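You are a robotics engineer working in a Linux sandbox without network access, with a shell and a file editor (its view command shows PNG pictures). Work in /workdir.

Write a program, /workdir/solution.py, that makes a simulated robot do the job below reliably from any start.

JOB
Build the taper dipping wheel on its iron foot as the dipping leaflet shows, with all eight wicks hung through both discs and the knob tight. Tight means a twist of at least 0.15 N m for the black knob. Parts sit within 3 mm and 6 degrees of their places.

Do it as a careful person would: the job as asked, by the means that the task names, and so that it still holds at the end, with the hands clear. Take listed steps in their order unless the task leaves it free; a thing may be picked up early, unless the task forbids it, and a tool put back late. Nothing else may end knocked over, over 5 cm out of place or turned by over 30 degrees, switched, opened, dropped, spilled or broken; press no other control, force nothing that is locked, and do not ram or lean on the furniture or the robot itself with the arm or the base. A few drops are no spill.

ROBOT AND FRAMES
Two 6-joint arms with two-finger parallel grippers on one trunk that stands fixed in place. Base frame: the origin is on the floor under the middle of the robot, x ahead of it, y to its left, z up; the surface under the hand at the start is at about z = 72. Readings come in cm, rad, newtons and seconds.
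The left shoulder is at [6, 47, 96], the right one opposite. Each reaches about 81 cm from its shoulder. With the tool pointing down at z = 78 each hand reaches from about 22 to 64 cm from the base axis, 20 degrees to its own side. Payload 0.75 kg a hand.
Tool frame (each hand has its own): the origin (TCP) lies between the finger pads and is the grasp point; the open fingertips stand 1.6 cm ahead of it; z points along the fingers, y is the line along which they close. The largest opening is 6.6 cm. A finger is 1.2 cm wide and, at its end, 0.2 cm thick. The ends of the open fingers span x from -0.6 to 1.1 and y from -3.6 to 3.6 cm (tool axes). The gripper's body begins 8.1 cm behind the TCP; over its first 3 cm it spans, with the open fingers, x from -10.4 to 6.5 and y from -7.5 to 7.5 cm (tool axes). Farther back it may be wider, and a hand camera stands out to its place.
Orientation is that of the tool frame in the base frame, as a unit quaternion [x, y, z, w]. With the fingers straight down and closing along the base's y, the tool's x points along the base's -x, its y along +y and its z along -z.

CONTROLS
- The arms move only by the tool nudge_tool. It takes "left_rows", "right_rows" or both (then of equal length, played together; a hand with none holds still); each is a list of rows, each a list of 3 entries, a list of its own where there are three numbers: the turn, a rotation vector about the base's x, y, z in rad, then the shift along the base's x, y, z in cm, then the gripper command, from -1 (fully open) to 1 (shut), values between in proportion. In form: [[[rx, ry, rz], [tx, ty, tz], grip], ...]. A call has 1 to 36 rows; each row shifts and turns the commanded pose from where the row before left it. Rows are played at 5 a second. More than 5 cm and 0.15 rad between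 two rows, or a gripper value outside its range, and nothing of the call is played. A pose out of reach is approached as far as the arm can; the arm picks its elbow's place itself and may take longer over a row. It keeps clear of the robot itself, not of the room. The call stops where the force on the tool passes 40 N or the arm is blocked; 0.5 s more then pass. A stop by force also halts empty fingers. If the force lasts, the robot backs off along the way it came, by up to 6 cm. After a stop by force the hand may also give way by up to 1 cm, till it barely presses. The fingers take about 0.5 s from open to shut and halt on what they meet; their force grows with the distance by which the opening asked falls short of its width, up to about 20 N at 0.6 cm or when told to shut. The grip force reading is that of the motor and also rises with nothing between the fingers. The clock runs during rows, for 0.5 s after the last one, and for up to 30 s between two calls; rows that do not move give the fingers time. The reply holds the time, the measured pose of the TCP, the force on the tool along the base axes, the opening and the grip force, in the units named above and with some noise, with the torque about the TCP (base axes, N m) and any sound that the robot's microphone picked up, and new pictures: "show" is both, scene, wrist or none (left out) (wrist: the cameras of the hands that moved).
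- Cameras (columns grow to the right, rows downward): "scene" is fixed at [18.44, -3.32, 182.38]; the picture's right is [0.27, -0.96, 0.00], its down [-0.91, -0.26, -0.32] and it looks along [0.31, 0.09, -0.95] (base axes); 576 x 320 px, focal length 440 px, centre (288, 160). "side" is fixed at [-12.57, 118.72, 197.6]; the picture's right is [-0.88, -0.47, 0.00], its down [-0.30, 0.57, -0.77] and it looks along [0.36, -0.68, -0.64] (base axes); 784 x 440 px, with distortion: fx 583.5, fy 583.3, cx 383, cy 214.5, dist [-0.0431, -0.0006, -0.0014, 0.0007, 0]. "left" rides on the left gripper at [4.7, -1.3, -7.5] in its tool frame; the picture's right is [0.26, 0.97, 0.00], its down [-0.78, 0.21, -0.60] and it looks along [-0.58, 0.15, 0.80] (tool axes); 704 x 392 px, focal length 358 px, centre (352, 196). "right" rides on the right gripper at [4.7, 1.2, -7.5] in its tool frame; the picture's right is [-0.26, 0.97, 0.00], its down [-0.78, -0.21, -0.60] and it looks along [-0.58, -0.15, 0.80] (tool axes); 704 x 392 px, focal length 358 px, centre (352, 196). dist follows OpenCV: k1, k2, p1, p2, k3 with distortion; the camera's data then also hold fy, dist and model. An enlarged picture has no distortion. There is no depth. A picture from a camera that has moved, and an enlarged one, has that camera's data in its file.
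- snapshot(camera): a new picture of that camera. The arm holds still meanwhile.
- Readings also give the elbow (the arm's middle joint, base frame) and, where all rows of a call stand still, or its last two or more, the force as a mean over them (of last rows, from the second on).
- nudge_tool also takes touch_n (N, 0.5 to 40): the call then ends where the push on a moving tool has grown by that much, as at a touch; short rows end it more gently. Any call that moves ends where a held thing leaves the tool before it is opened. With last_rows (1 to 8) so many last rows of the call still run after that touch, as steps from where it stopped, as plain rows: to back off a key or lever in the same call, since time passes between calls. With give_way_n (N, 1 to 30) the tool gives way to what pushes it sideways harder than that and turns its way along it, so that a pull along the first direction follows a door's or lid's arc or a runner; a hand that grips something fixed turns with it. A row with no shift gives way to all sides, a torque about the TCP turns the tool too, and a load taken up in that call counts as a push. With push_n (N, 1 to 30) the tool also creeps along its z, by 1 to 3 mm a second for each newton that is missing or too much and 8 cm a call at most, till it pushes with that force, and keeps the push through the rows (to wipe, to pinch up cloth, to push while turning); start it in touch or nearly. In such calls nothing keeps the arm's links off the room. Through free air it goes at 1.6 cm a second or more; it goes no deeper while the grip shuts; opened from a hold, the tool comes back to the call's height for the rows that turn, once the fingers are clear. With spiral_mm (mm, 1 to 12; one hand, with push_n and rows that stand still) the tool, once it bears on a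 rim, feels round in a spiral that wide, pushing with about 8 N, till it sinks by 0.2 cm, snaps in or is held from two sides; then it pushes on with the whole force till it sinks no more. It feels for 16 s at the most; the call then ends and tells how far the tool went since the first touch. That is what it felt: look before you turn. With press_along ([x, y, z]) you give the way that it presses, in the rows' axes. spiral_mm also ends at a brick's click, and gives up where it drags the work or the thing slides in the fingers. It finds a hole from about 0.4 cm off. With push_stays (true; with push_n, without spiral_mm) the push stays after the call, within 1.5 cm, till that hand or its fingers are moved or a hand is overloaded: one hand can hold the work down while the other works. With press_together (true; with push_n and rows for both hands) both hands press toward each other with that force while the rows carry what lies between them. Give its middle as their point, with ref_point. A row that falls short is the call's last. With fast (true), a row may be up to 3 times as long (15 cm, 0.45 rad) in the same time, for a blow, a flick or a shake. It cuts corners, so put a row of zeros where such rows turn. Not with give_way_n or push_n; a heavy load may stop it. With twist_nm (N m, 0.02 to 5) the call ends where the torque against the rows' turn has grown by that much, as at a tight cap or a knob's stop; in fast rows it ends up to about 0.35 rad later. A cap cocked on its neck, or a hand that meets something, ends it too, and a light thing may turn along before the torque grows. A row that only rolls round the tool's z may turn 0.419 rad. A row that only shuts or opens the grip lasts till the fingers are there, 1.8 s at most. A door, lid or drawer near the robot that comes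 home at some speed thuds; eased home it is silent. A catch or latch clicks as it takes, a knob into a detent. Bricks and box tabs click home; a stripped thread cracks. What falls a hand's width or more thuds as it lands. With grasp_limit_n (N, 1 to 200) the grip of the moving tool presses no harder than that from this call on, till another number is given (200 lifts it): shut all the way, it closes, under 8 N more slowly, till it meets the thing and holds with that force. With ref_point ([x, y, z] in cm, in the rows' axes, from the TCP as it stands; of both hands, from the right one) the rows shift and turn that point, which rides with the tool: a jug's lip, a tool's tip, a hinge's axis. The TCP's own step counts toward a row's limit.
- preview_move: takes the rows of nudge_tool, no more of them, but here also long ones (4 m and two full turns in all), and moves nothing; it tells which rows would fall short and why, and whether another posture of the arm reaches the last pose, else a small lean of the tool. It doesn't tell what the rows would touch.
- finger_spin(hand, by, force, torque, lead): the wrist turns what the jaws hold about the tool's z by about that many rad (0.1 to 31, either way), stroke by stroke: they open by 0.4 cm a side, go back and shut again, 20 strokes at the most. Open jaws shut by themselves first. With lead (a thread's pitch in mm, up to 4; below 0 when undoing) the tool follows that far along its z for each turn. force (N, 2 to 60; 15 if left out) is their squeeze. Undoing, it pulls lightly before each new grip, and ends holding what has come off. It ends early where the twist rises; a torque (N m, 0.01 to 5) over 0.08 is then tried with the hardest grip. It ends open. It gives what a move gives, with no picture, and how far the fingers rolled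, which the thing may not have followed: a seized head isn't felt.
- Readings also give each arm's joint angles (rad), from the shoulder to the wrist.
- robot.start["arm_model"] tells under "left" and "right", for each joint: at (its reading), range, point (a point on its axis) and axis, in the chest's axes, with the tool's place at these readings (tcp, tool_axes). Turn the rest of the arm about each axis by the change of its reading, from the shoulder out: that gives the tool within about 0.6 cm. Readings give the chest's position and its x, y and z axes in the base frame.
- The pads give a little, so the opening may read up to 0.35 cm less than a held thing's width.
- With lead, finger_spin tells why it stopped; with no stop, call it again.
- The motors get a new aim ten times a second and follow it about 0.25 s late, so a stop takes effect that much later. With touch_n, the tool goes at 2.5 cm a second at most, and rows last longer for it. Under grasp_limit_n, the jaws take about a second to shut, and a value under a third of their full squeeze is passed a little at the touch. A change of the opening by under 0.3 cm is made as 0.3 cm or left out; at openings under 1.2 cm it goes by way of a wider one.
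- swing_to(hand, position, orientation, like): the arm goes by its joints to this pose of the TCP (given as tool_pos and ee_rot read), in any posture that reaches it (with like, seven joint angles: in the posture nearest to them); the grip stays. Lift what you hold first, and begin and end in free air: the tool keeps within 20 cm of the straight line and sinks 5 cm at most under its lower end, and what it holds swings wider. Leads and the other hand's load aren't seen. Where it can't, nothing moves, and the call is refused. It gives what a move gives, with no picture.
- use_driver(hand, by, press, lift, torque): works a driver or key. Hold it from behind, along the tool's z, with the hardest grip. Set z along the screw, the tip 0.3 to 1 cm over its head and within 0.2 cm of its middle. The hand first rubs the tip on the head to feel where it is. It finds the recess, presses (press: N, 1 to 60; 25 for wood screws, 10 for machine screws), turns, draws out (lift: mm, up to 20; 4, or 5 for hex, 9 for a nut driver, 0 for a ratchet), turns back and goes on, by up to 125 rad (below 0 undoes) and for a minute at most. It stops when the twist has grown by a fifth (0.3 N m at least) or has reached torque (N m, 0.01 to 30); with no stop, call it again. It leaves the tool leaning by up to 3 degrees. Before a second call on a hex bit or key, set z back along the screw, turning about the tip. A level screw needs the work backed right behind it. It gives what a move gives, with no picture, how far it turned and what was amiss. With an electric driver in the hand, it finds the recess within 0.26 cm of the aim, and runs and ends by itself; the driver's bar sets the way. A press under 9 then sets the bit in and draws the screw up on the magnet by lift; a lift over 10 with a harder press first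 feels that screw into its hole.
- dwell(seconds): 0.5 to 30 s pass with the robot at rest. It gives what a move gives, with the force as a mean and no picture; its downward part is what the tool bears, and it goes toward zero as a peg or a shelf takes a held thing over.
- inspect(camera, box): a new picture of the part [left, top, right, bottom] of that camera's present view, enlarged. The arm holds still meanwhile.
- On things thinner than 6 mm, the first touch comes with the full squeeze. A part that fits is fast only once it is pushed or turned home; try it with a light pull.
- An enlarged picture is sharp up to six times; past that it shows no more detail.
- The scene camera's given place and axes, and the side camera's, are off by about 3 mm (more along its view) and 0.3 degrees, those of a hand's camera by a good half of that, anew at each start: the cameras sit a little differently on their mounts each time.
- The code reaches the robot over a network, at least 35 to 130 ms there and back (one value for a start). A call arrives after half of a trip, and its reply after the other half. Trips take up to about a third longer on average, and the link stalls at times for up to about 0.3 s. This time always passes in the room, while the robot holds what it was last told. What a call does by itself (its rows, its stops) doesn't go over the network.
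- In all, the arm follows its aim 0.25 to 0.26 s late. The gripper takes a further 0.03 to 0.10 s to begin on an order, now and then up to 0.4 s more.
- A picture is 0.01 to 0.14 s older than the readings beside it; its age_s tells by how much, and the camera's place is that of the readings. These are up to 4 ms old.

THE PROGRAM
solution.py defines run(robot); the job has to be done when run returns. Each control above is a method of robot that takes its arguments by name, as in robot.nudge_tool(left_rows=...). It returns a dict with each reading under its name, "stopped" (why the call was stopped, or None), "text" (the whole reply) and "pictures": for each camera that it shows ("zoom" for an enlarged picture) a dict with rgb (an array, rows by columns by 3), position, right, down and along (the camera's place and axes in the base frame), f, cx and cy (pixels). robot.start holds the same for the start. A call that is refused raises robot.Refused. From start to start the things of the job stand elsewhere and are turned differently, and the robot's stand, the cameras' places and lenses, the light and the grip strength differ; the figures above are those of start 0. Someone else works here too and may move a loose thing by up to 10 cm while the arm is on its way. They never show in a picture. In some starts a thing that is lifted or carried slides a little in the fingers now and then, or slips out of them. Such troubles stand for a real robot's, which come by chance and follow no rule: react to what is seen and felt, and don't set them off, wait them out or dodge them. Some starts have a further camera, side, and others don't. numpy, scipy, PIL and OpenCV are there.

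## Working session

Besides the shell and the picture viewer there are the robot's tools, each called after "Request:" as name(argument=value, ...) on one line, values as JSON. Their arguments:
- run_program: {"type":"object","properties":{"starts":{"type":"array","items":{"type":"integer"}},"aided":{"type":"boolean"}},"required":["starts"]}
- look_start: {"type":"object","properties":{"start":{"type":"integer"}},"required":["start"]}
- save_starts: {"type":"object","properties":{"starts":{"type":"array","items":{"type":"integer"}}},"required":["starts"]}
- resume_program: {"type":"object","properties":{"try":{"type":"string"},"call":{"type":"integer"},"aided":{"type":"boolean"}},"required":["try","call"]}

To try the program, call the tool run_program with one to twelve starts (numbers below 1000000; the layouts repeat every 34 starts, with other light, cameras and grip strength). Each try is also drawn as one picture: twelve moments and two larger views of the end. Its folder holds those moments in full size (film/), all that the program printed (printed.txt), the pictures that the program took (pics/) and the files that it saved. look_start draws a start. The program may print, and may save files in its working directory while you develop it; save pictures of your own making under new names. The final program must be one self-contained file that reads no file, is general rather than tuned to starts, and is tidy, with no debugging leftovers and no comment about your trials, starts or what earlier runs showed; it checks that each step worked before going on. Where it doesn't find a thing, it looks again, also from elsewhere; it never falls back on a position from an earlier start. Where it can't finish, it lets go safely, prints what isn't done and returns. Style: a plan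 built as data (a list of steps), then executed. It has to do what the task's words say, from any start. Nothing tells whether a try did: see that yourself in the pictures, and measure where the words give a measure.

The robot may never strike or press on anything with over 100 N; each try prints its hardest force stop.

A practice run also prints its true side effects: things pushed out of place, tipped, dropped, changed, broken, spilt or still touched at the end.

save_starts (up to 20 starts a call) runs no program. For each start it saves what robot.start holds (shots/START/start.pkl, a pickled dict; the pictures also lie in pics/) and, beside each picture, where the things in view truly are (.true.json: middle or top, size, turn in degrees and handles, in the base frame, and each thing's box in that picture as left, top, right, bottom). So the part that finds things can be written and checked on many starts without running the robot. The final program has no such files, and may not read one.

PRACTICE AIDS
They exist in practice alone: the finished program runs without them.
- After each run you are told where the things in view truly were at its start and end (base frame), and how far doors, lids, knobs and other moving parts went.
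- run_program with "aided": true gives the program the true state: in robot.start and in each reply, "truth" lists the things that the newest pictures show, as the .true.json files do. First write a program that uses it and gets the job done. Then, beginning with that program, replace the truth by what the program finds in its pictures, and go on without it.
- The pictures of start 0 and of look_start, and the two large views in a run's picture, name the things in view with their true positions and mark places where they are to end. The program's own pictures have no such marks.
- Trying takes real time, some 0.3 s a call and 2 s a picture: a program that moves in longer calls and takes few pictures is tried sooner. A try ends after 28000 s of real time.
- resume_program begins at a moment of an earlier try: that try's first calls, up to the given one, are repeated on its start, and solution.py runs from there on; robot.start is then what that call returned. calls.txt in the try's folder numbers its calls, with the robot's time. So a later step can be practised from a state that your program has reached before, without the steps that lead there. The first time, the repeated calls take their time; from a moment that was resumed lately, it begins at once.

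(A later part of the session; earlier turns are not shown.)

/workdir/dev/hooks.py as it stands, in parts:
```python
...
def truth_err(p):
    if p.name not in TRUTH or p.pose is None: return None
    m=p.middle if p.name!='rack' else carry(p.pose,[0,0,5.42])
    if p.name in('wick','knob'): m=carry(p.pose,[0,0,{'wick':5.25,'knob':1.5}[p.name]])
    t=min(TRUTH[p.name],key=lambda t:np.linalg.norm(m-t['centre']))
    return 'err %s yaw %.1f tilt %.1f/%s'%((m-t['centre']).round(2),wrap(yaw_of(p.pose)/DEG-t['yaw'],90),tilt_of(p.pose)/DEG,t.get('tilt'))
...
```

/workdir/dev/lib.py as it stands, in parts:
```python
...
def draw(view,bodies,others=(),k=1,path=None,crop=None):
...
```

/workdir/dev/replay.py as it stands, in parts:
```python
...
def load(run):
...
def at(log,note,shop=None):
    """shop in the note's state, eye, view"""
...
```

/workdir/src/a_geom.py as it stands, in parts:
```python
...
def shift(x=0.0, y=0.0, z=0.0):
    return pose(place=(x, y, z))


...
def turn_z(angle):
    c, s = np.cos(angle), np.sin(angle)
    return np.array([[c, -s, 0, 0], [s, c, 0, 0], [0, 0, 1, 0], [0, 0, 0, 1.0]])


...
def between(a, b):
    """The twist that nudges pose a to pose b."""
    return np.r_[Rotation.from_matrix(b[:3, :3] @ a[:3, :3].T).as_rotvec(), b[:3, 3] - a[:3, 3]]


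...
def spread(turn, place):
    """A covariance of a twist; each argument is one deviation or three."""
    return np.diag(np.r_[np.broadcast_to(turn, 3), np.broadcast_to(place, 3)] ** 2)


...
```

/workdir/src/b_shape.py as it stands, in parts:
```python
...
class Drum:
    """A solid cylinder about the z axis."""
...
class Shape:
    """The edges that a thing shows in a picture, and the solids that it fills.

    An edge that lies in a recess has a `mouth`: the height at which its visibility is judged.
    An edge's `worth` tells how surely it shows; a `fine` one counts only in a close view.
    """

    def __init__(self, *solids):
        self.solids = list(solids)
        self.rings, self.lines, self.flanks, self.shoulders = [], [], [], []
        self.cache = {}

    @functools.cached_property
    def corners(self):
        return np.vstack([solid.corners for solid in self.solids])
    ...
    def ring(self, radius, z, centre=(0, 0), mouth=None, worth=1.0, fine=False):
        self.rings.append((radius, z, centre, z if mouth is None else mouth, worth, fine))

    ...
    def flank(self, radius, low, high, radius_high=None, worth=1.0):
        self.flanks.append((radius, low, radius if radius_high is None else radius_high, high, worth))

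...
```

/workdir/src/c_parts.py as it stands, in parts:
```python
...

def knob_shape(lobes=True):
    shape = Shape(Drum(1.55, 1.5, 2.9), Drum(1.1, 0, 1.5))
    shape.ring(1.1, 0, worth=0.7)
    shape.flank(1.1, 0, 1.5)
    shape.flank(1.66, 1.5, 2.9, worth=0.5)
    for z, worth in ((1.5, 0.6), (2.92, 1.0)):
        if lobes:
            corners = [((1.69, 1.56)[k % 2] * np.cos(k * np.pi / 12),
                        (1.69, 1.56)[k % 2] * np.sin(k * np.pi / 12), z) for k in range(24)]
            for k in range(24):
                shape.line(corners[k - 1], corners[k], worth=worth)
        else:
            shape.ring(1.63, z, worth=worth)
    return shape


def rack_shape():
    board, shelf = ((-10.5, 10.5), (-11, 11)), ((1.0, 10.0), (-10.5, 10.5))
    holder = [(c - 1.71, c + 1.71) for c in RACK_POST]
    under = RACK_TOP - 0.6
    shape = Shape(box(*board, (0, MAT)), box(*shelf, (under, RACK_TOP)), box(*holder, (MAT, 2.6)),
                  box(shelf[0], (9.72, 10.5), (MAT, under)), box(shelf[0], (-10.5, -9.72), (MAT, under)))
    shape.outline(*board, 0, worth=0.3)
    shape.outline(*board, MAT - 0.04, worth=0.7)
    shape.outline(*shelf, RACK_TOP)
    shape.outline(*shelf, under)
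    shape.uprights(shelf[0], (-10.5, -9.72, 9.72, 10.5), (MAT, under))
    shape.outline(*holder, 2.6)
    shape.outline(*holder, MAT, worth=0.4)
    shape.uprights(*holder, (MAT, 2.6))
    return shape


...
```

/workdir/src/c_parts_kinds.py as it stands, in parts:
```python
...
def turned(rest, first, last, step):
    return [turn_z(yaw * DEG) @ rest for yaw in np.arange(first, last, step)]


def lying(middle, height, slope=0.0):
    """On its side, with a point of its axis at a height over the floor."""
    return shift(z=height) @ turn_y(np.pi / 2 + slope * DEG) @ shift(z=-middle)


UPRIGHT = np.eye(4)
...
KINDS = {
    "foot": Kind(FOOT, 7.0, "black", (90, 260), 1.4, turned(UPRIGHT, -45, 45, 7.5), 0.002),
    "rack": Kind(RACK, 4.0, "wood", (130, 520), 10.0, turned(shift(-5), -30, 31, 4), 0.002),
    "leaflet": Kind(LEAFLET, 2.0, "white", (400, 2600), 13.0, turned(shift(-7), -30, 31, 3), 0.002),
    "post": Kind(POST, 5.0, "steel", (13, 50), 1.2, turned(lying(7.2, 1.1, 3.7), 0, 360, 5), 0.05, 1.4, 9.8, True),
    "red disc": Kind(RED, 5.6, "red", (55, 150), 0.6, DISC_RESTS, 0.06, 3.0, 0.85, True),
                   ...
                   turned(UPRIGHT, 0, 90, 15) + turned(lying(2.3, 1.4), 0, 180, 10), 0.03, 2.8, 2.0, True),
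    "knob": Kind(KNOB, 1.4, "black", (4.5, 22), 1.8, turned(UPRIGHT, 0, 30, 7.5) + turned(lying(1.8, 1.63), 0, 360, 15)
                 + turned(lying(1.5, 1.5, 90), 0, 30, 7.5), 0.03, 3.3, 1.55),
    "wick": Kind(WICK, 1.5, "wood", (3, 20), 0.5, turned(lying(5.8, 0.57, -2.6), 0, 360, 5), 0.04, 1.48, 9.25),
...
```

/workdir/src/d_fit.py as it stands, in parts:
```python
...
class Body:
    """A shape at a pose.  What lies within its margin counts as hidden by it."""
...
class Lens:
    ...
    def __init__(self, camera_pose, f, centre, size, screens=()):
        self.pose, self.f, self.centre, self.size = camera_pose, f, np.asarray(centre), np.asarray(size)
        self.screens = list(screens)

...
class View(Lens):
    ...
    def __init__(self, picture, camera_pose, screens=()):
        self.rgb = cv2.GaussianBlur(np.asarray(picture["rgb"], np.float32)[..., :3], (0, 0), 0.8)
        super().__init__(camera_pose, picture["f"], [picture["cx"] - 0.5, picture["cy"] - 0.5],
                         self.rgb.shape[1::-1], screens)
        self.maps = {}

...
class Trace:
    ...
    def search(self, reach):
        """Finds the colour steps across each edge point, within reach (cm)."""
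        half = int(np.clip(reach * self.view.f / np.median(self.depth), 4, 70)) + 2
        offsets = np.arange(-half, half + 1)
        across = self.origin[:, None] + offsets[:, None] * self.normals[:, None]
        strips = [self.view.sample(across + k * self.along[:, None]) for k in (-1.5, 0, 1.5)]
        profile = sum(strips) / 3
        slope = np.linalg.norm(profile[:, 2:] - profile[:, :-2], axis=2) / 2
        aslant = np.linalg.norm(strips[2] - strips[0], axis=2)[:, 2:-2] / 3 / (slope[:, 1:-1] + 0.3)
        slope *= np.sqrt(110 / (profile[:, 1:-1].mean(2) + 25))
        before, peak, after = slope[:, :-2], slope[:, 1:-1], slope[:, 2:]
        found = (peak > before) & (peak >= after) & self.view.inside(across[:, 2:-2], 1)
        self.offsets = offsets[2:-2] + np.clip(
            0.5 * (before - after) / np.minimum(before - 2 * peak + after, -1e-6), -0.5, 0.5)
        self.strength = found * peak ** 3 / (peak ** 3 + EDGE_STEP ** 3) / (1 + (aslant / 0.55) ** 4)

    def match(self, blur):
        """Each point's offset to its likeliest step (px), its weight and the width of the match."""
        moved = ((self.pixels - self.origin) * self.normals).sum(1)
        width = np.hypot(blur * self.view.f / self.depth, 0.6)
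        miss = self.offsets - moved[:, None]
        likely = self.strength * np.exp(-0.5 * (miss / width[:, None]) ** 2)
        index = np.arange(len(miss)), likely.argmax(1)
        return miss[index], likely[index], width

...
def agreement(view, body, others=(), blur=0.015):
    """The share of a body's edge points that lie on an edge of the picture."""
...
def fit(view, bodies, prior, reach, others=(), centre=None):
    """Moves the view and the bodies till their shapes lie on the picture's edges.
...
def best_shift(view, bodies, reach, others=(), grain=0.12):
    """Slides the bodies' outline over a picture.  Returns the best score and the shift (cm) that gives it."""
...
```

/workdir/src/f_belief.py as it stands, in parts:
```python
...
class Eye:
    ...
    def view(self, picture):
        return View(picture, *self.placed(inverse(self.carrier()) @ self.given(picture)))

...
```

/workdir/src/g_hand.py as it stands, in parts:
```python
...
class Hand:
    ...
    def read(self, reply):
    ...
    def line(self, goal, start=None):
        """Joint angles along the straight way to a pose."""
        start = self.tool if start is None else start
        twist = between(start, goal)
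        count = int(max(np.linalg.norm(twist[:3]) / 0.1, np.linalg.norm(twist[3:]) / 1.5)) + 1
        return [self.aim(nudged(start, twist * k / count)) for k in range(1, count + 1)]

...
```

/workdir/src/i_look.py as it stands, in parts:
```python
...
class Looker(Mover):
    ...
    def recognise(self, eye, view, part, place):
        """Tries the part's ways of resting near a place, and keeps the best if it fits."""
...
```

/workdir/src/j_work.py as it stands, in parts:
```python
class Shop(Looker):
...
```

```bash
cd /workdir && grep -h recognise runs/009_start{0,3,2}/say.txt | cut -c1-200; echo; grep -h "recognise.*knob" runs/009_start{12,18}/say.txt | cut -c1-170 | head -20; echo; sed -n '/scene missed/,$p' runs/009_start7/say.txt | cut -c1-140
```

```text
[4 6s] recognise scene foot [47.03  0.13] True ['0.83/1', '0.83/2', '0.83/2', '0.83/5'] 
[5 6s] recognise scene rack [51.76 30.41] True ['0.68/1', '0.68/1', '0.27/2', '0.21/1'] err [-0.38  0.68  0.03] yaw 0.1 tilt 0.0/0
[6 6s] recognise scene leaflet [82.55 -7.59] True ['0.92/39', '0.66/20', '0.37/1', '0.45/1'] 
[7 6s] recognise scene red disc [ 41.91 -18.25] True ['0.85/0', '0.77/0', '0.60/0', '0.85/1'] err [ 0.27  0.8  -0.36] yaw 0.8 tilt 0.3/0
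[8 6s] recognise scene blue disc [ 47.33 -34.  ] True ['0.91/0', '0.82/0', '0.91/1', '0.65/0'] err [ 0.44  0.89 -0.38] yaw 0.1 tilt 0.3/0
[9 6s] recognise scene white keeper [ 58.18 -15.6 ] True ['0.90/1', '0.90/1', '0.90/2', '0.90/3'] err [0.09 0.99 0.03] yaw 0.1 tilt 0.2/0
[10 6s] recognise scene sleeve [ 62.39 -38.57] True ['0.75/1', '0.32/4', '0.47/4', '0.29/4'] err [0.2  1.15 0.09] yaw 0.3 tilt 90.0/90
[11 6s] recognise scene knob [33.86 27.36] True ['0.57/2', '0.61/3', '0.43/3', '0.42/3'] err [-0.25  0.46  0.59] yaw 0.4 tilt 1.8/0
[4 6s] recognise scene foot [20.44 30.29] False ['0.16/1', '0.16/3', '0.18/0', '0.12/1'] 
[5 6s] recognise scene rack [55.03 32.04] True ['0.68/1', '0.68/1', '0.31/1', '0.68/1'] err [ 0.42 -0.2   0.02] yaw 0.3 tilt 0.0/0
[6 6s] recognise scene leaflet [89.35  2.57] True ['0.85/3', '0.81/23', '0.46/8', '0.27/2'] 
[7 6s] recognise scene blue disc [ 49.72 -30.17] True ['0.86/1', '0.77/1', '0.86/1', '0.67/1'] err [ 0.68 -0.25 -0.07] yaw -0.5 tilt 0.2/0
[8 6s] recognise scene white keeper [ 62.52 -14.19] True ['0.84/2', '0.84/3', '0.84/3', '0.84/4'] err [0.51 0.09 0.17] yaw -0.1 tilt 0.2/0
[9 6s] recognise scene sleeve [72.07 55.53] False ['0.38/0', '0.15/0', '0.14/0', '0.16/1'] 
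[10 6s] recognise scene sleeve [57.42 40.32] False ['0.20/0', '0.39/0', '0.35/0', '0.11/1'] 
[11 6s] recognise scene knob [50.53 43.4 ] True ['0.65/9', '0.63/6', '0.65/10', '0.23/2'] err [0.28 0.07 0.97] yaw -29.9 tilt 2.2/0
[13 6s] recognise scene foot [20.55 29.73] False ['0.14/0', '0.12/1', '0.16/0', '0.14/0'] 
[16 12s] recognise left foot [52.66 -0.13] True ['0.81/9', '0.81/10', '0.81/10', '0.81/12'] err [ 0.18 -0.48  0.06] yaw -0.2 tilt 0.1/0
[20 14s] recognise left red disc [ 43.56 -16.54] True ['0.84/1', '0.78/1', '0.84/2', '0.63/1'] err [ 0.18 -0.2   0.04] yaw -0.8 tilt 0.2/0
[22 14s] recognise scene sleeve [ 65.36 -36.04] False ['0.48/0', '0.26/0', '0.25/1', '0.15/0'] 
[23 14s] recognise scene sleeve [56.34 40.92] False ['0.23/0', '0.19/0', '0.31/0', '0.19/0'] 
[24 14s] recognise scene sleeve [ 61.72 -40.05] True ['0.88/0', '0.88/2', '0.88/4', '0.88/8'] err [ 0.72 -0.67 -0.34] yaw 0.1 tilt 0.4/0
[4 6s] recognise scene foot [46.21  0.09] True ['0.81/0', '0.81/1', '0.81/1', '0.81/3'] 
[5 6s] recognise scene rack [48.65 29.24] True ['0.81/1', '0.82/2', '0.81/2', '0.39/0'] err [ 0.58 -0.29  0.01] yaw 0.2 tilt 0.1/0
[6 6s] recognise scene red disc [ 40.59 -20.09] True ['0.89/1', '0.81/1', '0.89/2', '0.89/2'] err [ 0.3  -0.25 -0.01] yaw 0.2 tilt 0.1/0
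[7 6s] recognise scene blue disc [ 42.45 -39.99] True ['0.80/1', '0.71/1', '0.80/1', '0.62/1'] err [ 0.21 -0.14 -0.06] yaw -0.4 tilt 0.1/0
[8 6s] recognise scene white keeper [ 63.   -19.64] True ['0.91/3', '0.91/4', '0.48/8', '0.44/2'] err [ 0.07 -0.15  0.05] yaw 0.2 tilt 5.1/5
[9 6s] recognise scene sleeve [ 40.51 -29.49] True ['0.84/1', '0.84/2', '0.84/7', '0.84/8'] err [ 0.15 -0.18 -0.08] yaw -0.3 tilt 0.2/0
[10 6s] recognise scene knob [31.18 22.34] False ['0.54/1', '0.54/2', '0.42/8', '0.53/2'] 
[11 6s] recognise scene knob [69.18 -0.27] False ['0.19/0', '0.15/0', '0.20/1', '0.23/1'] 
[12 6s] recognise scene knob [ 94.34 -15.13] False ['0.15/1', '0.13/3', '0.14/0', '0.16/2'] 
[14 6s] recognise scene knob [31.1  22.44] False ['0.53/1', '0.53/1', '0.39/9', '0.53/2'] 
[15 6s] recognise scene knob [68.91 -0.15] False ['0.19/1', '0.16/4', '0.20/1', '0.17/1'] 
[16 6s] recognise scene knob [ 93.92 -14.98] False ['0.16/2', '0.17/3', '0.15/3', '0.14/1'] 
[21 16s] recognise right knob [31.27 24.51] False ['0.49/1', '0.50/1', '0.50/2', '0.49/2'] 
[26 23s] recognise left knob [31.26 22.79] True ['0.68/3', '0.68/3', '0.68/5', '0.68/5'] err [0.08 0.51 0.79] yaw 29.7 tilt 1.6/0

[26 30s] recognise left knob [27.54 21.7 ] False ['0.40/9', '0.30/1', '0.26/3', '0.25/1'] 
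[33 40s] recognise left knob [27.64 21.87] False ['0.37/5', '0.25/5', '0.26/2', '0.30/2'] 
[58 80s] recognise left knob [27.68 22.01] False ['0.32/1', '0.28/1', '0.28/0', '0.27/1'] 
[65 89s] recognise left knob [27.66 21.81] False ['0.35/4', '0.23/2', '0.30/2', '0.26/2'] 
[68 94s] recognise right knob [27.3  23.45] False ['0.42/5', '0.23/1', '0.24/4', '0.24/2'] 
[20 22s] recognise left knob [39.91 45.44] True ['0.63/9', '0.27/6', '0.63/10', '0.25/5'] err [-0.26  0.15  0.66] yaw -0.3 tilt 1.1/0

[12 6s] scene missed []
[14 12s] study right reach 7.00 0.0s
      foot         ok  share 0.85 n 168 moved [0.6  0.38 0.  ] 0.1deg  err [-0.36 -0.02  0.02] yaw -0.0 tilt 0.0/0
[15 12s] study right reach 1.68 0.3s
      foot         ok  share 0.87 n 116 moved [-0.04 -0.04 -0.01] 0.2deg  err [-0.4  -0.06  0.01] yaw 0.2 tilt 0.1/0
      rack         ok  share 0.76 n  82 moved [ 0.16  0.06 -0.  ] 0.1deg  
      red disc     ok  share 0.84 n 169 moved [0.25 0.03 0.07] 0.4deg  err [-0.38 -0.1   0.01] yaw 0.7 tilt 0.2/0
      white keeper ok  share 0.85 n  27 moved [0.18 0.11 0.1 ] 0.2deg  err [-0.75  0.03  0.32] yaw -0.5 tilt 4.9/5
      sleeve       ok  share 0.87 n  49 moved [0.18 0.01 0.26] 0.2deg  err [-0.33 -0.06 -0.02] yaw -0.2 tilt 0.2/0
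[17 16s] study right reach 1.39 0.1s
      blue disc    ok  share 0.89 n 558 moved [ 0.23 -0.13 -0.13] 0.2deg  err [-0.4  -0.13 -0.04] yaw -0.0 tilt 4.1/4
[18 16s] study right reach 1.58 0.2s
      blue disc    ok  share 0.85 n 190 moved [0.   0.05 0.04] 0.0deg  err [-0.4  -0.08 -0.  ] yaw -0.0 tilt 4.2/4
      white keeper ok  share 0.83 n  67 moved [ 0.14 -0.1  -0.18] 0.4deg  err [-0.57 -0.15  0.12] yaw -0.7 tilt 4.6/5
      sleeve       ok  share 0.84 n  56 moved [-0.12  0.02  0.07] 0.1deg  err [-0.41 -0.12  0.06] yaw -0.2 tilt 0.2/0
[20 19s] study right reach 0.41 0.1s
      white keeper ok  share 0.92 n 464 moved [ 0.13 -0.06 -0.06] 0.5deg  err [-0.44 -0.21  0.06] yaw -0.3 tilt 4.8/5
[21 19s] study right reach 1.50 0.2s
      leaflet      ok  share 0.66 n  60 moved [-0.35  0.16 -0.01] 0.0deg  
      red disc     ok  share 0.84 n  41 moved [0.03 0.02 0.  ] 0.1deg  err [-0.31 -0.2   0.02] yaw 0.6 tilt 0.2/0
      blue disc    ok  share 0.90 n 168 moved [0.04 0.03 0.03] 0.1deg  err [-0.34 -0.14  0.03] yaw 0.0 tilt 4.2/4
      white keeper ok  share 0.82 n  89 moved [0.   0.03 0.05] 0.1deg  err [-0.44 -0.18  0.11] yaw -0.3 tilt 4.7/5
      sleeve       ok  share 0.82 n  87 moved [0.03 0.03 0.02] 0.0deg  err [-0.3  -0.15  0.03] yaw -0.2 tilt 0.1/0
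[23 21s] study right reach 0.46 0.0s
      sleeve       ok  share 0.90 n 352 moved [0.   0.01 0.  ] 0.2deg  err [-0.3  -0.15  0.03] yaw -0.0 tilt 0.0/0
[24 21s] study right reach 1.51 0.2s
      red disc     ok  share 0.89 n  81 moved [-0.  0.  0.] 0.0deg  err [-0.32 -0.2   0.02] yaw 0.6 tilt 0.2/0
      blue disc    ok  share 0.83 n 108 moved [0.01 0.01 0.  ] 0.0deg  err [-0.33 -0.13  0.03] yaw 0.0 tilt 4.2/4
      white keeper ok  share 0.80 n  67 moved [0.   0.   0.01] 0.0deg  err [-0.44 -0.17  0.12] yaw -0.2 tilt 4.7/5
      sleeve       ok  share 0.82 n  56 moved [0. 0. 0.] 0.0deg  err [-0.29 -0.15  0.04] yaw -0.0 tilt 0.0/0
[27 27s] study left reach 6.21 0.1s
      foot         ok  share 0.87 n 166 moved [-0.06  0.03 -0.  ] 0.0deg  err [-0.39 -0.12  0.03] yaw 0.2 tilt 0.0/0
[28 27s] study left reach 1.39 0.3s
      foot         ok  share 0.86 n 115 moved [-0.04 -0.    0.02] 0.1deg  err [-0.42 -0.12  0.04] yaw 0.2 tilt 0.1/0
      rack         ok  share 0.78 n  85 moved [-0.05 -0.01 -0.01] 0.1deg  err [-0.54 -0.12  0.  ] yaw -0.3 tilt 0.0/0
      leaflet      ok  share 0.92 n  19 moved [-0.    0.04  0.  ] 0.0deg  
      red disc     ok  share 0.76 n 111 moved [-0.01  0.01 -0.01] 0.1deg  err [-0.37 -0.16  0.01] yaw 0.6 tilt 0.1/0
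      blue disc    ok  share 0.74 n  57 moved [ 0.    0.02 -0.  ] 0.0deg  err [-0.36 -0.09  0.03] yaw 0.1 tilt 4.1/4
      white keeper ok  share 0.72 n  27 moved [ 0.04  0.04 -0.04] 0.1deg  err [-0.45 -0.1   0.07] yaw -0.2 tilt 4.6/5
      sleeve       ok  share 0.88 n  42 moved [ 0.01  0.02 -0.01] 0.0deg  err [-0.33 -0.1   0.02] yaw 0.1 tilt 0.0/0
[30 30s] study left reach 0.58 0.1s
      rack         ok  share 0.82 n 468 moved [ 0.05 -0.03 -0.  ] 0.1deg  err [-0.5  -0.15 -0.  ] yaw -0.3 tilt 0.0/0
[31 30s] study left reach 1.33 0.3s
      rack         ok  share 0.80 n 334 moved [ 0.03 -0.    0.01] 0.0deg  err [-0.47 -0.15  0.  ] yaw -0.2 tilt 0.1/0
      leaflet      ok  share 0.72 n  23 moved [-0.11 -0.06  0.01] 0.0deg  
      post         ok  share 0.76 n  96 moved [ 0.01 -0.02  0.01] 0.3deg  err [-0.5  -0.13 -0.07] yaw 0.1 tilt 0.2/0
      knob         NO  share 0.21 n  65 moved [ 0. -0. -0.] 0.0deg  err [-0.71 -0.75  0.73] yaw 28.7 tilt 1.4/0
[33 33s] study left reach 1.37 0.1s
      knob         ok  share 0.73 n 200 moved [-0.03  0.64 -0.07] 0.9deg  err [-0.74 -0.1   0.67] yaw 29.5 tilt 1.2/0
[34 33s] study left reach 0.95 0.1s
      rack         ok  share 0.94 n  51 moved [-0.06  0.02 -0.  ] 0.1deg  err [-0.42 -0.17  0.  ] yaw -0.3 tilt 0.1/0
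      knob         ok  share 0.77 n  70 moved [-0.09  0.1  -0.13] 0.1deg  err [-0.83 -0.    0.54] yaw 29.6 tilt 1.1/0
[35 36s] foot None
[35 36s] rack err [-0.42 -0.17  0.  ] yaw -0.3 tilt 0.1/0
[35 36s] leaflet None
[35 36s] post err [-0.44 -0.14 -0.07] yaw 0.0 tilt 0.2/0
[35 36s] red disc err [-0.33 -0.2   0.01] yaw 0.6 tilt 0.1/0
[35 36s] blue disc err [-0.36 -0.14  0.03] yaw -0.0 tilt 4.1/4
[35 36s] white keeper err [-0.42 -0.18  0.04] yaw -0.3 tilt 4.7/5
[35 36s] sleeve err [-0.31 -0.15  0.02] yaw -0.0 tilt 0.1/0
[35 36s] knob err [-0.83 -0.    0.54] yaw 29.6 tilt 1.1/0
[35 36s] cpu 7
```

```bash
cd /workdir && cat > /tmp/kn.py <<'EOF'
exec(open('/workdir/dev/replay.py').read())
ims=[]
for r,ns in (('009_start7',(33,)),('009_start12',(26,33,58,68)),('009_start2',(21,26)),('009_start18',(20,)),('009_start0',(11,))):
    log=load(r)
    for n in ns:
        p=list(log['calls'][n-1][2]['pictures'].values())[0]; im=cv2.imread(p['file'])[:,130:574]
        ims.append((255*(im/255)**0.55).astype(np.uint8))
cv2.imwrite('/tmp/m.png',np.vstack([np.hstack([cv2.resize(i,(444,392)) for i in ims[k:k+4]]) for k in (0,4)]))
EOF
python3 /tmp/kn.py
```

```text
(no output)
```

View /tmp/m.png

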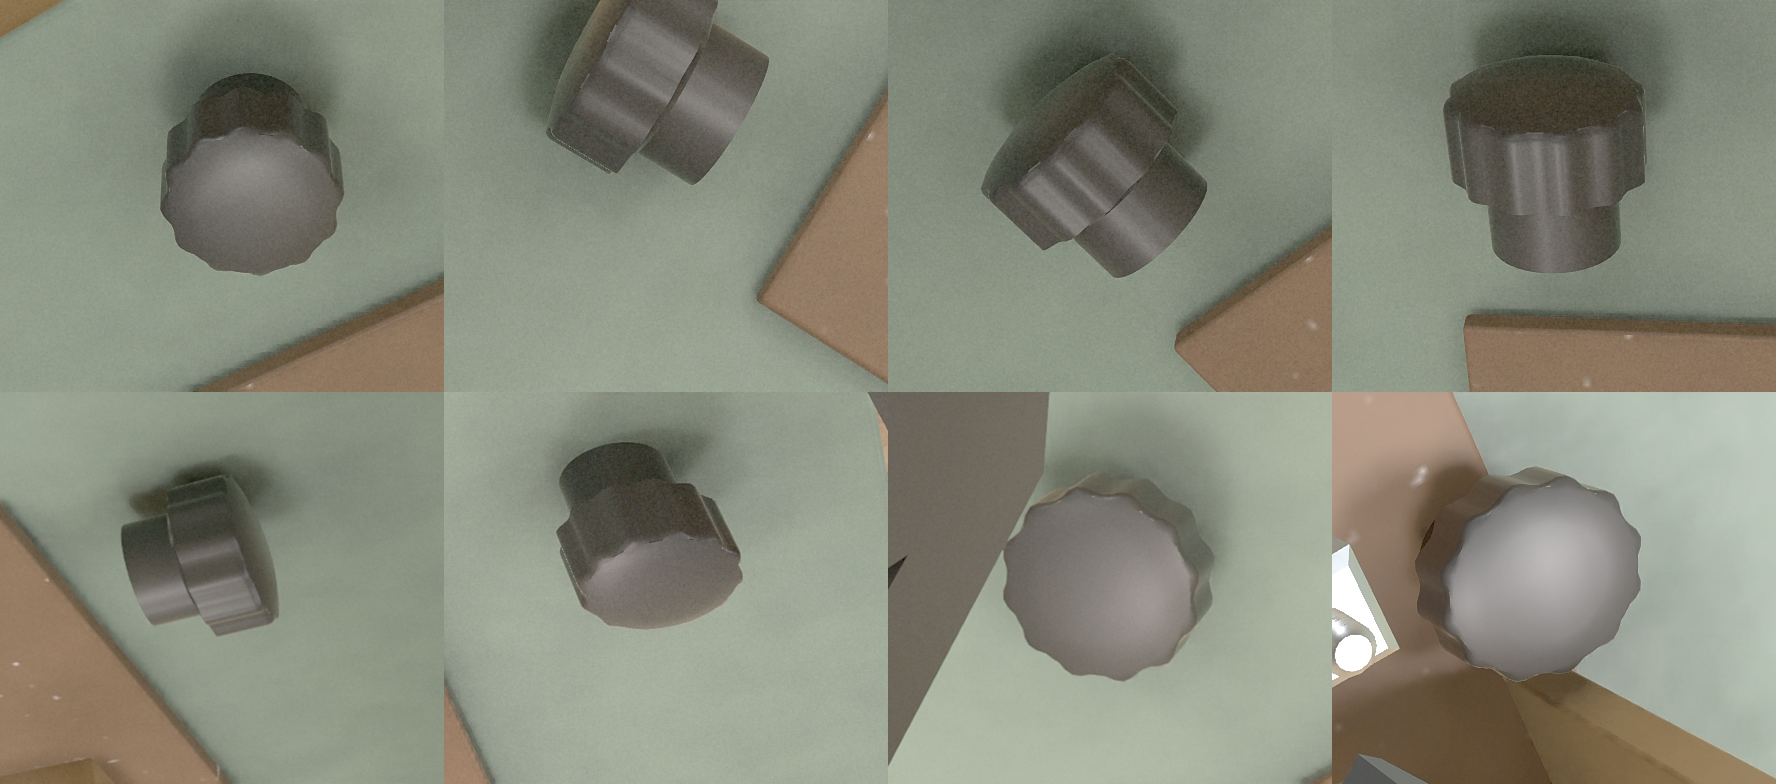

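```bash
cd /workdir && cat > /tmp/kn.py <<'EOF'
exec(open('/workdir/dev/replay.py').read())
def knob(rn=1.1,hn=1.2,ht=2.6,r1=1.7,r0=1.57,rm=1.61,dome=.4):
    shape = Shape(Drum(r0, hn, ht), Drum(rn, 0, hn),Drum(0.9,ht,2.85))
    shape.ring(rn, 0, worth=0.7)
    shape.flank(rn, 0, hn)
    shape.flank(r1-0.03, hn, ht, worth=0.5)
    for z, worth in ((hn, 0.5), (ht, 1.0)):
        c = [((r1,r0)[k % 2] * np.cos(k * np.pi / 12), (r1,r0)[k % 2] * np.sin(k * np.pi / 12), z) for k in range(24)]
        for k in range(24): shape.line(c[k - 1], c[k], worth=worth)
    return shape
D=[]
for r,ns in (('009_start7',(33,)),('009_start12',(33,58,65,68)),('009_start2',(21,26)),('009_start18',(20,)),('009_start0',(11,))):
    log=load(r)
    for n in ns:
        note=[x for x in log['notes'] if x['n']==n][0]; shop,eye,view=at(log,note); t=TRUTH['knob'][0]; sh=knob()
        best=None
        for rest in KINDS['knob'].rests[:4] if t['tilt']<45 else [a@turn_z(s) for a in turned(lying(1.5,1.63),0,360,15) for s in (0,.26)]:
            g=shift(t['centre'][0],t['centre'][1],t['foot_top_z'][0] if t['tilt']<45 else 72)@rest
            sc,off=best_shift(view,[Body(sh,g)],2.,(),.08); ray=g[:3,3]+off-view.eye; g=shift(*(off-ray*off[2]/ray[2]))@g
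            if best is None or sc>best[0]: best=sc,g
        D.append((view,best[1]))
def score(P,show=False):
    sh=knob(**P); S=[];ims=[]
    for i,(v,g) in enumerate(D):
        b=Body(sh,g); vp=v.pose
        fit(v,[b],block_diag(spread(1e-4,1e-3),spread(.1,(1,1,.15))),.25); v.pose=vp; S.append(agreement(v,b,(),.012))
        if show: ims.append(draw(v,[b])[:,130:574]); print(between(g,b.pose))
    if show: cv2.imwrite('/tmp/m.png',np.vstack([np.hstack([cv2.resize(i,(444,392)) for i in ims[k:k+4]]) for k in (0,4)])); print(np.array(S))
    return np.mean(S)
P=dict(rn=1.1,hn=1.2,ht=2.6,r1=1.7,r0=1.57); best=score(P); print(best)
for step in (.1,.05,.02,.02):
    for k in P:
        for d in (step,-step):
            while True:
                Q=dict(P); Q[k]+=d*(1 if k[0]=='h' else .5); s=score(Q)
                if s>best: best,P=s,Q
                else: break
    print(best,P)
score(P,True)
EOF
python3 /tmp/kn.py
```

```text
0.45215078927702546
0.5242844267690798 {'rn': 1.2000000000000002, 'hn': 1.2, 'ht': 2.6, 'r1': 1.75, 'r0': 1.62}
0.5348242964605247 {'rn': 1.2000000000000002, 'hn': 1.25, 'ht': 2.6, 'r1': 1.75, 'r0': 1.62}
0.5360704524975916 {'rn': 1.1900000000000002, 'hn': 1.25, 'ht': 2.6, 'r1': 1.75, 'r0': 1.61}
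0.5360704524975916 {'rn': 1.1900000000000002, 'hn': 1.25, 'ht': 2.6, 'r1': 1.75, 'r0': 1.61}
[ 0.011  0.019  0.056 -0.47   0.318  0.676]
[ 0.018  0.042  0.002 -0.053 -0.007 -0.067]
[-0.001  0.033  0.026 -0.037  0.002  0.087]
[-0.027  0.004  0.019 -0.03   0.05   0.179]
[ 0.031 -0.016  0.007  0.03   0.451 -0.156]
[ 0.001  0.007 -0.057  0.081 -0.556  0.378]
[ 0.048 -0.003  0.056 -0.075  0.187  0.362]
[-0.032  0.022 -0.037 -0.198 -0.257  0.412]
[-0.067 -0.008  0.06   0.077 -0.154  0.051]
[0.663 0.447 0.49  0.449 0.229 0.524 0.659 0.652 0.711]
```

View /tmp/m.png

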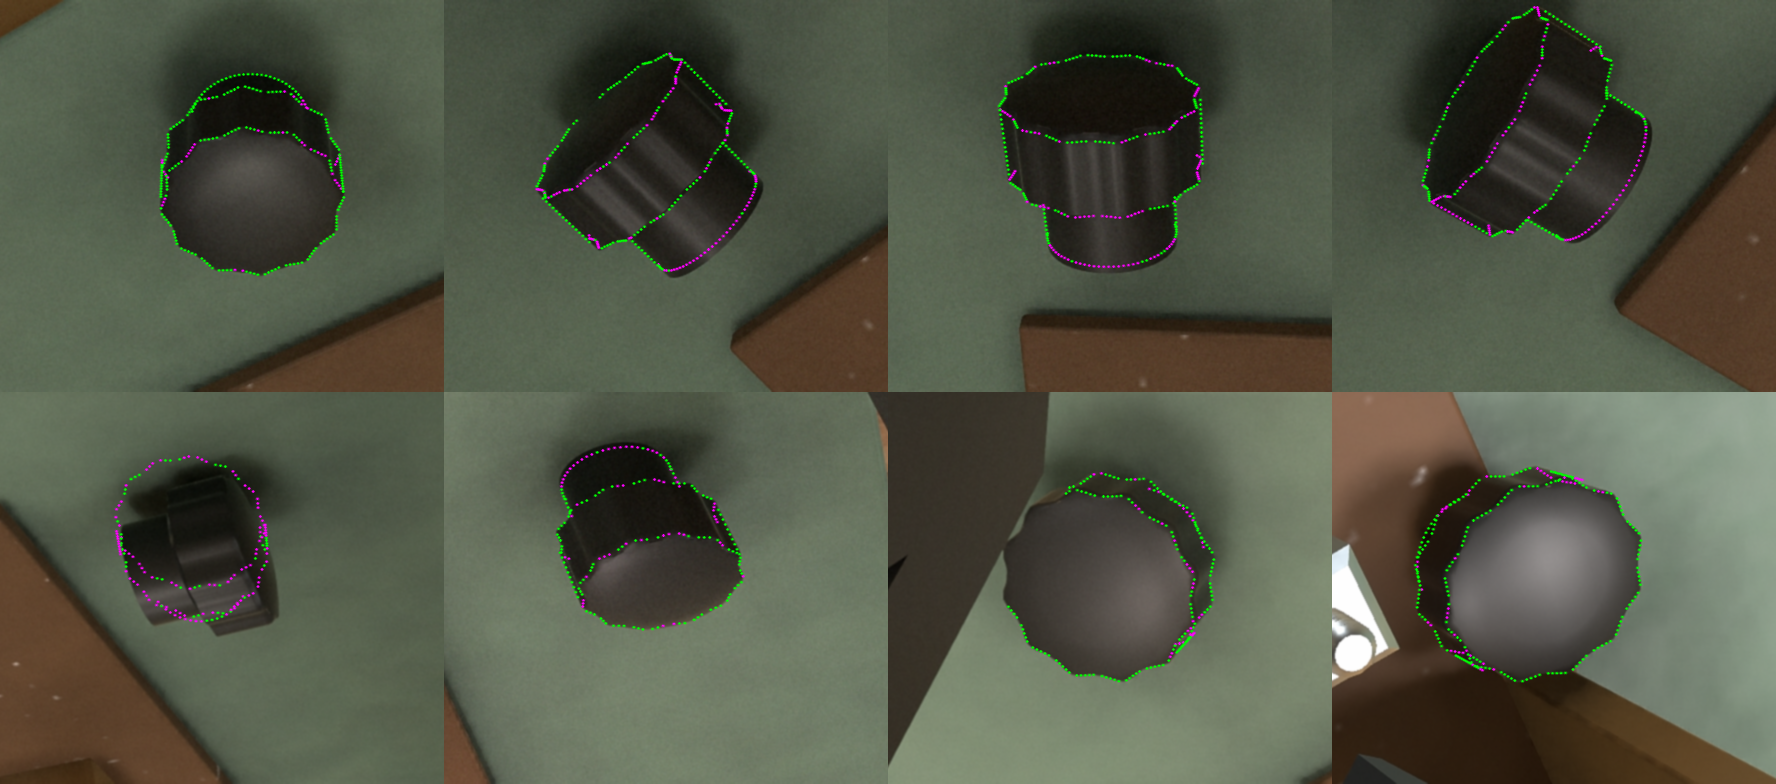

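```bash
cd /workdir && python3 - <<'EOF'
s=open('/tmp/kn.py').read()
s=s.replace("def knob(rn=1.1,hn=1.2,ht=2.6,r1=1.7,r0=1.57,rm=1.61,dome=.4):","def knob(rn=1.19,hn=1.4,ht=2.8,r1=1.77,r0=1.65):")
s=s.replace("Drum(0.9,ht,2.85))","Drum(1.1,ht,ht+.18))")
s=s.replace("c = [((r1,r0)[k % 2] * np.cos(k * np.pi / 12), (r1,r0)[k % 2] * np.sin(k * np.pi / 12), z) for k in range(24)]\n        for k in range(24):","c = [((r1,r0,r0)[k % 3] * np.cos(k * np.pi / 18), (r1,r0,r0)[k % 3] * np.sin(k * np.pi / 18), z) for k in range(36)]\n        for k in range(36):")
s=s.replace("P=dict(rn=1.1,hn=1.2,ht=2.6,r1=1.7,r0=1.57)","P=dict(rn=1.19,hn=1.4,ht=2.8,r1=1.77,r0=1.65)").replace("(33,58,65,68)","(33,58,65)").replace("(1,1,.15))),.25)","(1,1,.15))),.4)")
s=s.replace("if s>best: best,P=s,Q","if s>best+1e-3: best,P=s,Q")
s=s.replace("    print(best,P)","""    for d in (step,-step):
        Q=dict(P); Q['hn']+=d; Q['ht']+=d; s=score(Q)
        if s>best: best,P=s,Q
    print(best,P)""")
open('/tmp/kn.py','w').write(s)
EOF
python3 /tmp/kn.py
```

```text
0.6201772069758712
0.6201772069758712 {'rn': 1.19, 'hn': 1.4, 'ht': 2.8, 'r1': 1.77, 'r0': 1.65}
0.6201772069758712 {'rn': 1.19, 'hn': 1.4, 'ht': 2.8, 'r1': 1.77, 'r0': 1.65}
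0.6259475994163199 {'rn': 1.19, 'hn': 1.38, 'ht': 2.78, 'r1': 1.78, 'r0': 1.65}
0.6259475994163199 {'rn': 1.19, 'hn': 1.38, 'ht': 2.78, 'r1': 1.78, 'r0': 1.65}
[-0.001  0.004 -0.075  0.033  0.001 -0.001]
[ 0.029  0.002  0.027 -0.141  0.21   0.242]
[ 0.003 -0.018  0.029  0.021  0.007  0.035]
[-0.014 -0.014  0.025 -0.035  0.072  0.051]
[-0.006 -0.013  0.039 -0.07   0.306 -0.199]
[ 0.044  0.     0.055  0.012 -0.    -0.191]
[-0.03   0.006 -0.04   0.06   0.016 -0.228]
[-0.078  0.01   0.057  0.048 -0.193 -0.152]
[0.679 0.546 0.575 0.61  0.653 0.648 0.637 0.66 ]
```

View /tmp/m.png

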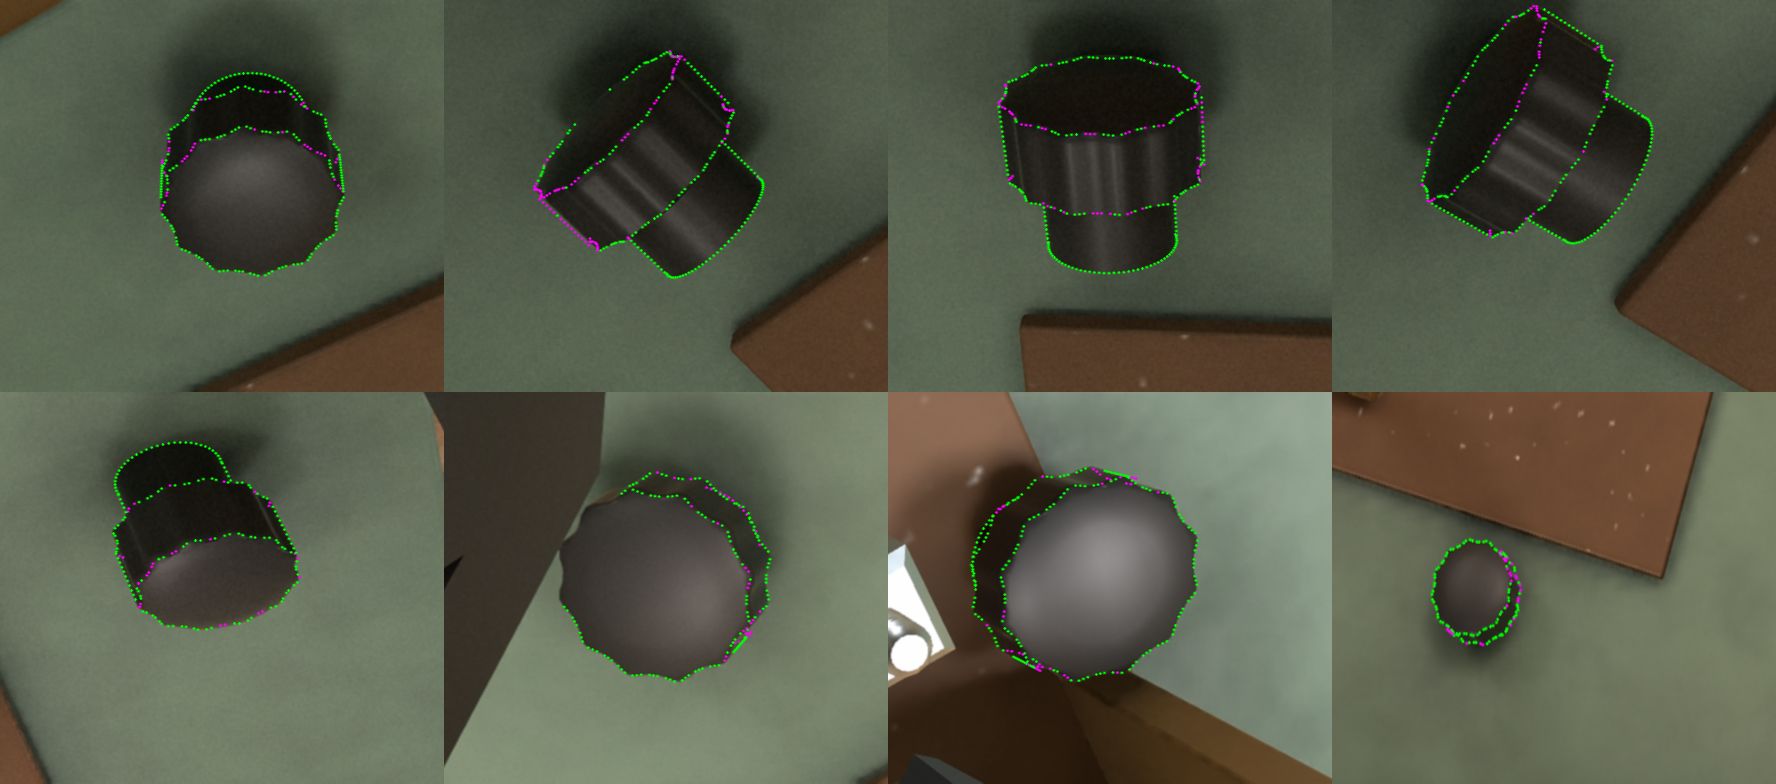

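```bash
cd /workdir && python3 - <<'EOF'
p='/workdir/src/c_parts.py'; s=open(p).read()
i=s.index('def knob_shape'); j=s.index('def rack_shape')
s=s[:i]+'''def knob_shape():
    shape = Shape(Drum(1.65, 1.39, 2.78), Drum(1.19, 0, 1.39), Drum(1.1, 2.78, 2.97), slack=0.055)
    shape.ring(1.19, 0, worth=1.5)
    shape.flank(1.19, 0, 1.39, worth=1.5)
    shape.flank(1.745, 1.39, 2.78)
    shape.ring(1.69, 1.39, worth=0.5)
    shape.ring(1.69, 2.78)
    return shape


'''+s[j:]
open(p,'w').write(s)
p='/workdir/src/b_shape.py'; s=open(p).read()
s=s.replace('''a `fine` one counts only in a close view.
''','''a `fine` one counts only in a close view.
    The true edges may waver round these by the shape's `slack`.
''').replace('''    def __init__(self, *solids):
        self.solids = list(solids)
''','''    def __init__(self, *solids, slack=0.0):
        self.solids, self.slack = list(solids), slack
''')
open(p,'w').write(s)
p='/workdir/src/d_fit.py'; s=open(p).read()
s=s.replace("half = int(np.clip(reach * self.view.f","half = int(np.clip(max(reach, 3 * self.body.shape.slack) * self.view.f")
s=s.replace("width = np.hypot(blur * self.view.f / self.depth, 0.6)","width = np.hypot(max(blur, self.body.shape.slack) * self.view.f / self.depth, 0.6)")
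open(p,'w').write(s)
p='/workdir/src/c_parts_kinds.py'; s=open(p).read()
s=s.replace('''1.8, turned(UPRIGHT, 0, 30, 7.5) + turned(lying(1.8, 1.63), 0, 360, 15)
                 + turned(lying(1.5, 1.5, 90), 0, 30, 7.5), 0.03, 3.3, 1.55),''','''1.8,
                 [UPRIGHT, lying(1.5, 1.5, 90)] + turned(lying(1.8, 1.65), 0, 360, 12), 0.04, 3.4, 1.4),''')
open(p,'w').write(s)
EOF
cat > /tmp/kn2.py <<'EOF'
exec(open('/workdir/dev/replay.py').read())
_trial=Shop.trial; TR=[]
def _t(s,*a,**k):
    f=_trial(s,*a,**k); TR.append('%.2f/%.0f'%(f.shares[0],f.surprise)); return f
Shop.trial=_t
for r in sorted(glob.glob('runs/009*')):
    log=load(r[5:])
    for note in log['notes']:
        if note['kind']=='recognise' and note['parts'][0]==8:
            shop,eye,view=at(log,note); p=shop.parts[8]; TR.clear()
            ok=shop.recognise(eye,view,p,note['place']); print(r[5:],note['n'],eye.name,note['place'][:2].round(),ok,TR,truth_err(p) or '')
EOF
python3 /tmp/kn2.py
```

```text
009_start0 11 scene [34. 27.] True ['0.63/4', '0.47/1', '0.35/1', '0.33/0'] err [-0.12  0.61  0.3 ] yaw 8.1 tilt 4.2/0
009_start12 26 left [28. 22.] True ['0.84/1', '0.54/0', '0.51/3', '0.84/2'] err [-0.26 -0.06  0.09] yaw -0.9 tilt 90.6/90
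009_start12 33 left [28. 22.] True ['0.80/0', '0.51/1', '0.46/4', '0.50/4'] err [-0.32 -0.06  0.14] yaw -1.2 tilt 89.7/90
009_start12 58 left [28. 22.] True ['0.79/1', '0.50/4', '0.50/10', '0.52/1'] err [-0.29 -0.17  0.06] yaw -0.3 tilt 90.8/90
009_start12 65 left [28. 22.] True ['0.79/1', '0.51/3', '0.79/2', '0.42/2'] err [-0.26 -0.15  0.12] yaw -0.2 tilt 90.6/90
009_start12 68 right [27. 23.] True ['0.75/0', '0.45/6', '0.46/8', '0.75/2'] err [-0.27 -0.37  0.17] yaw -1.7 tilt 89.9/90
009_start15 13 scene [20. 40.] True ['0.70/1', '0.46/1', '0.46/3', '0.44/2'] err [-0.46  0.66  0.22] yaw 11.1 tilt 0.8/0
009_start18 20 left [40. 45.] True ['0.71/5', '0.41/6', '0.38/2', '0.39/0'] err [ 0.16  0.48 -0.35] yaw 4.6 tilt 4.9/0
009_start19 11 scene [29. 22.] True ['0.72/1', '0.42/1', '0.36/1', '0.40/2'] err [ 0.01  0.08 -0.31] yaw -2.4 tilt 2.3/0
009_start2 10 scene [31. 22.] True ['0.71/1', '0.62/4', '0.55/4', '0.62/6'] err [ 0.24 -0.09  0.23] yaw 15.1 tilt 2.0/0
009_start2 11 scene [69. -0.] False ['0.29/2', '0.25/0', '0.22/0', '0.18/2'] 
009_start2 12 scene [ 94. -15.] False ['0.25/2', '0.22/2', '0.30/1', '0.25/2'] 
009_start2 14 scene [31. 22.] True ['0.74/1', '0.61/5', '0.54/3', '0.61/5'] err [ 0.26 -0.1   0.2 ] yaw 11.0 tilt 1.4/0
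009_start2 15 scene [69. -0.] False ['0.25/0', '0.30/2', '0.18/0', '0.20/0'] 
009_start2 16 scene [ 94. -15.] False ['0.26/2', '0.26/3', '0.31/1', '0.22/0'] 
009_start2 21 right [31. 25.] True ['0.82/1', '0.53/2', '0.46/3', '0.54/4'] err [ 0.68  0.14 -0.03] yaw 19.9 tilt 0.1/0
009_start2 26 left [31. 23.] True ['0.69/2', '0.38/14', '0.41/3', '0.39/8'] err [0.15 0.23 0.2 ] yaw 12.1 tilt 3.0/0
009_start3 11 scene [51. 43.] True ['0.63/3', '0.38/1', '0.35/3', '0.37/3'] err [ 0.51 -0.13  0.29] yaw 39.5 tilt 3.5/0
009_start7 12 scene [39. 25.] True ['0.74/1', '0.37/1', '0.35/3', '0.38/2'] err [-1.16 -0.65  0.26] yaw 4.7 tilt 1.1/0
```

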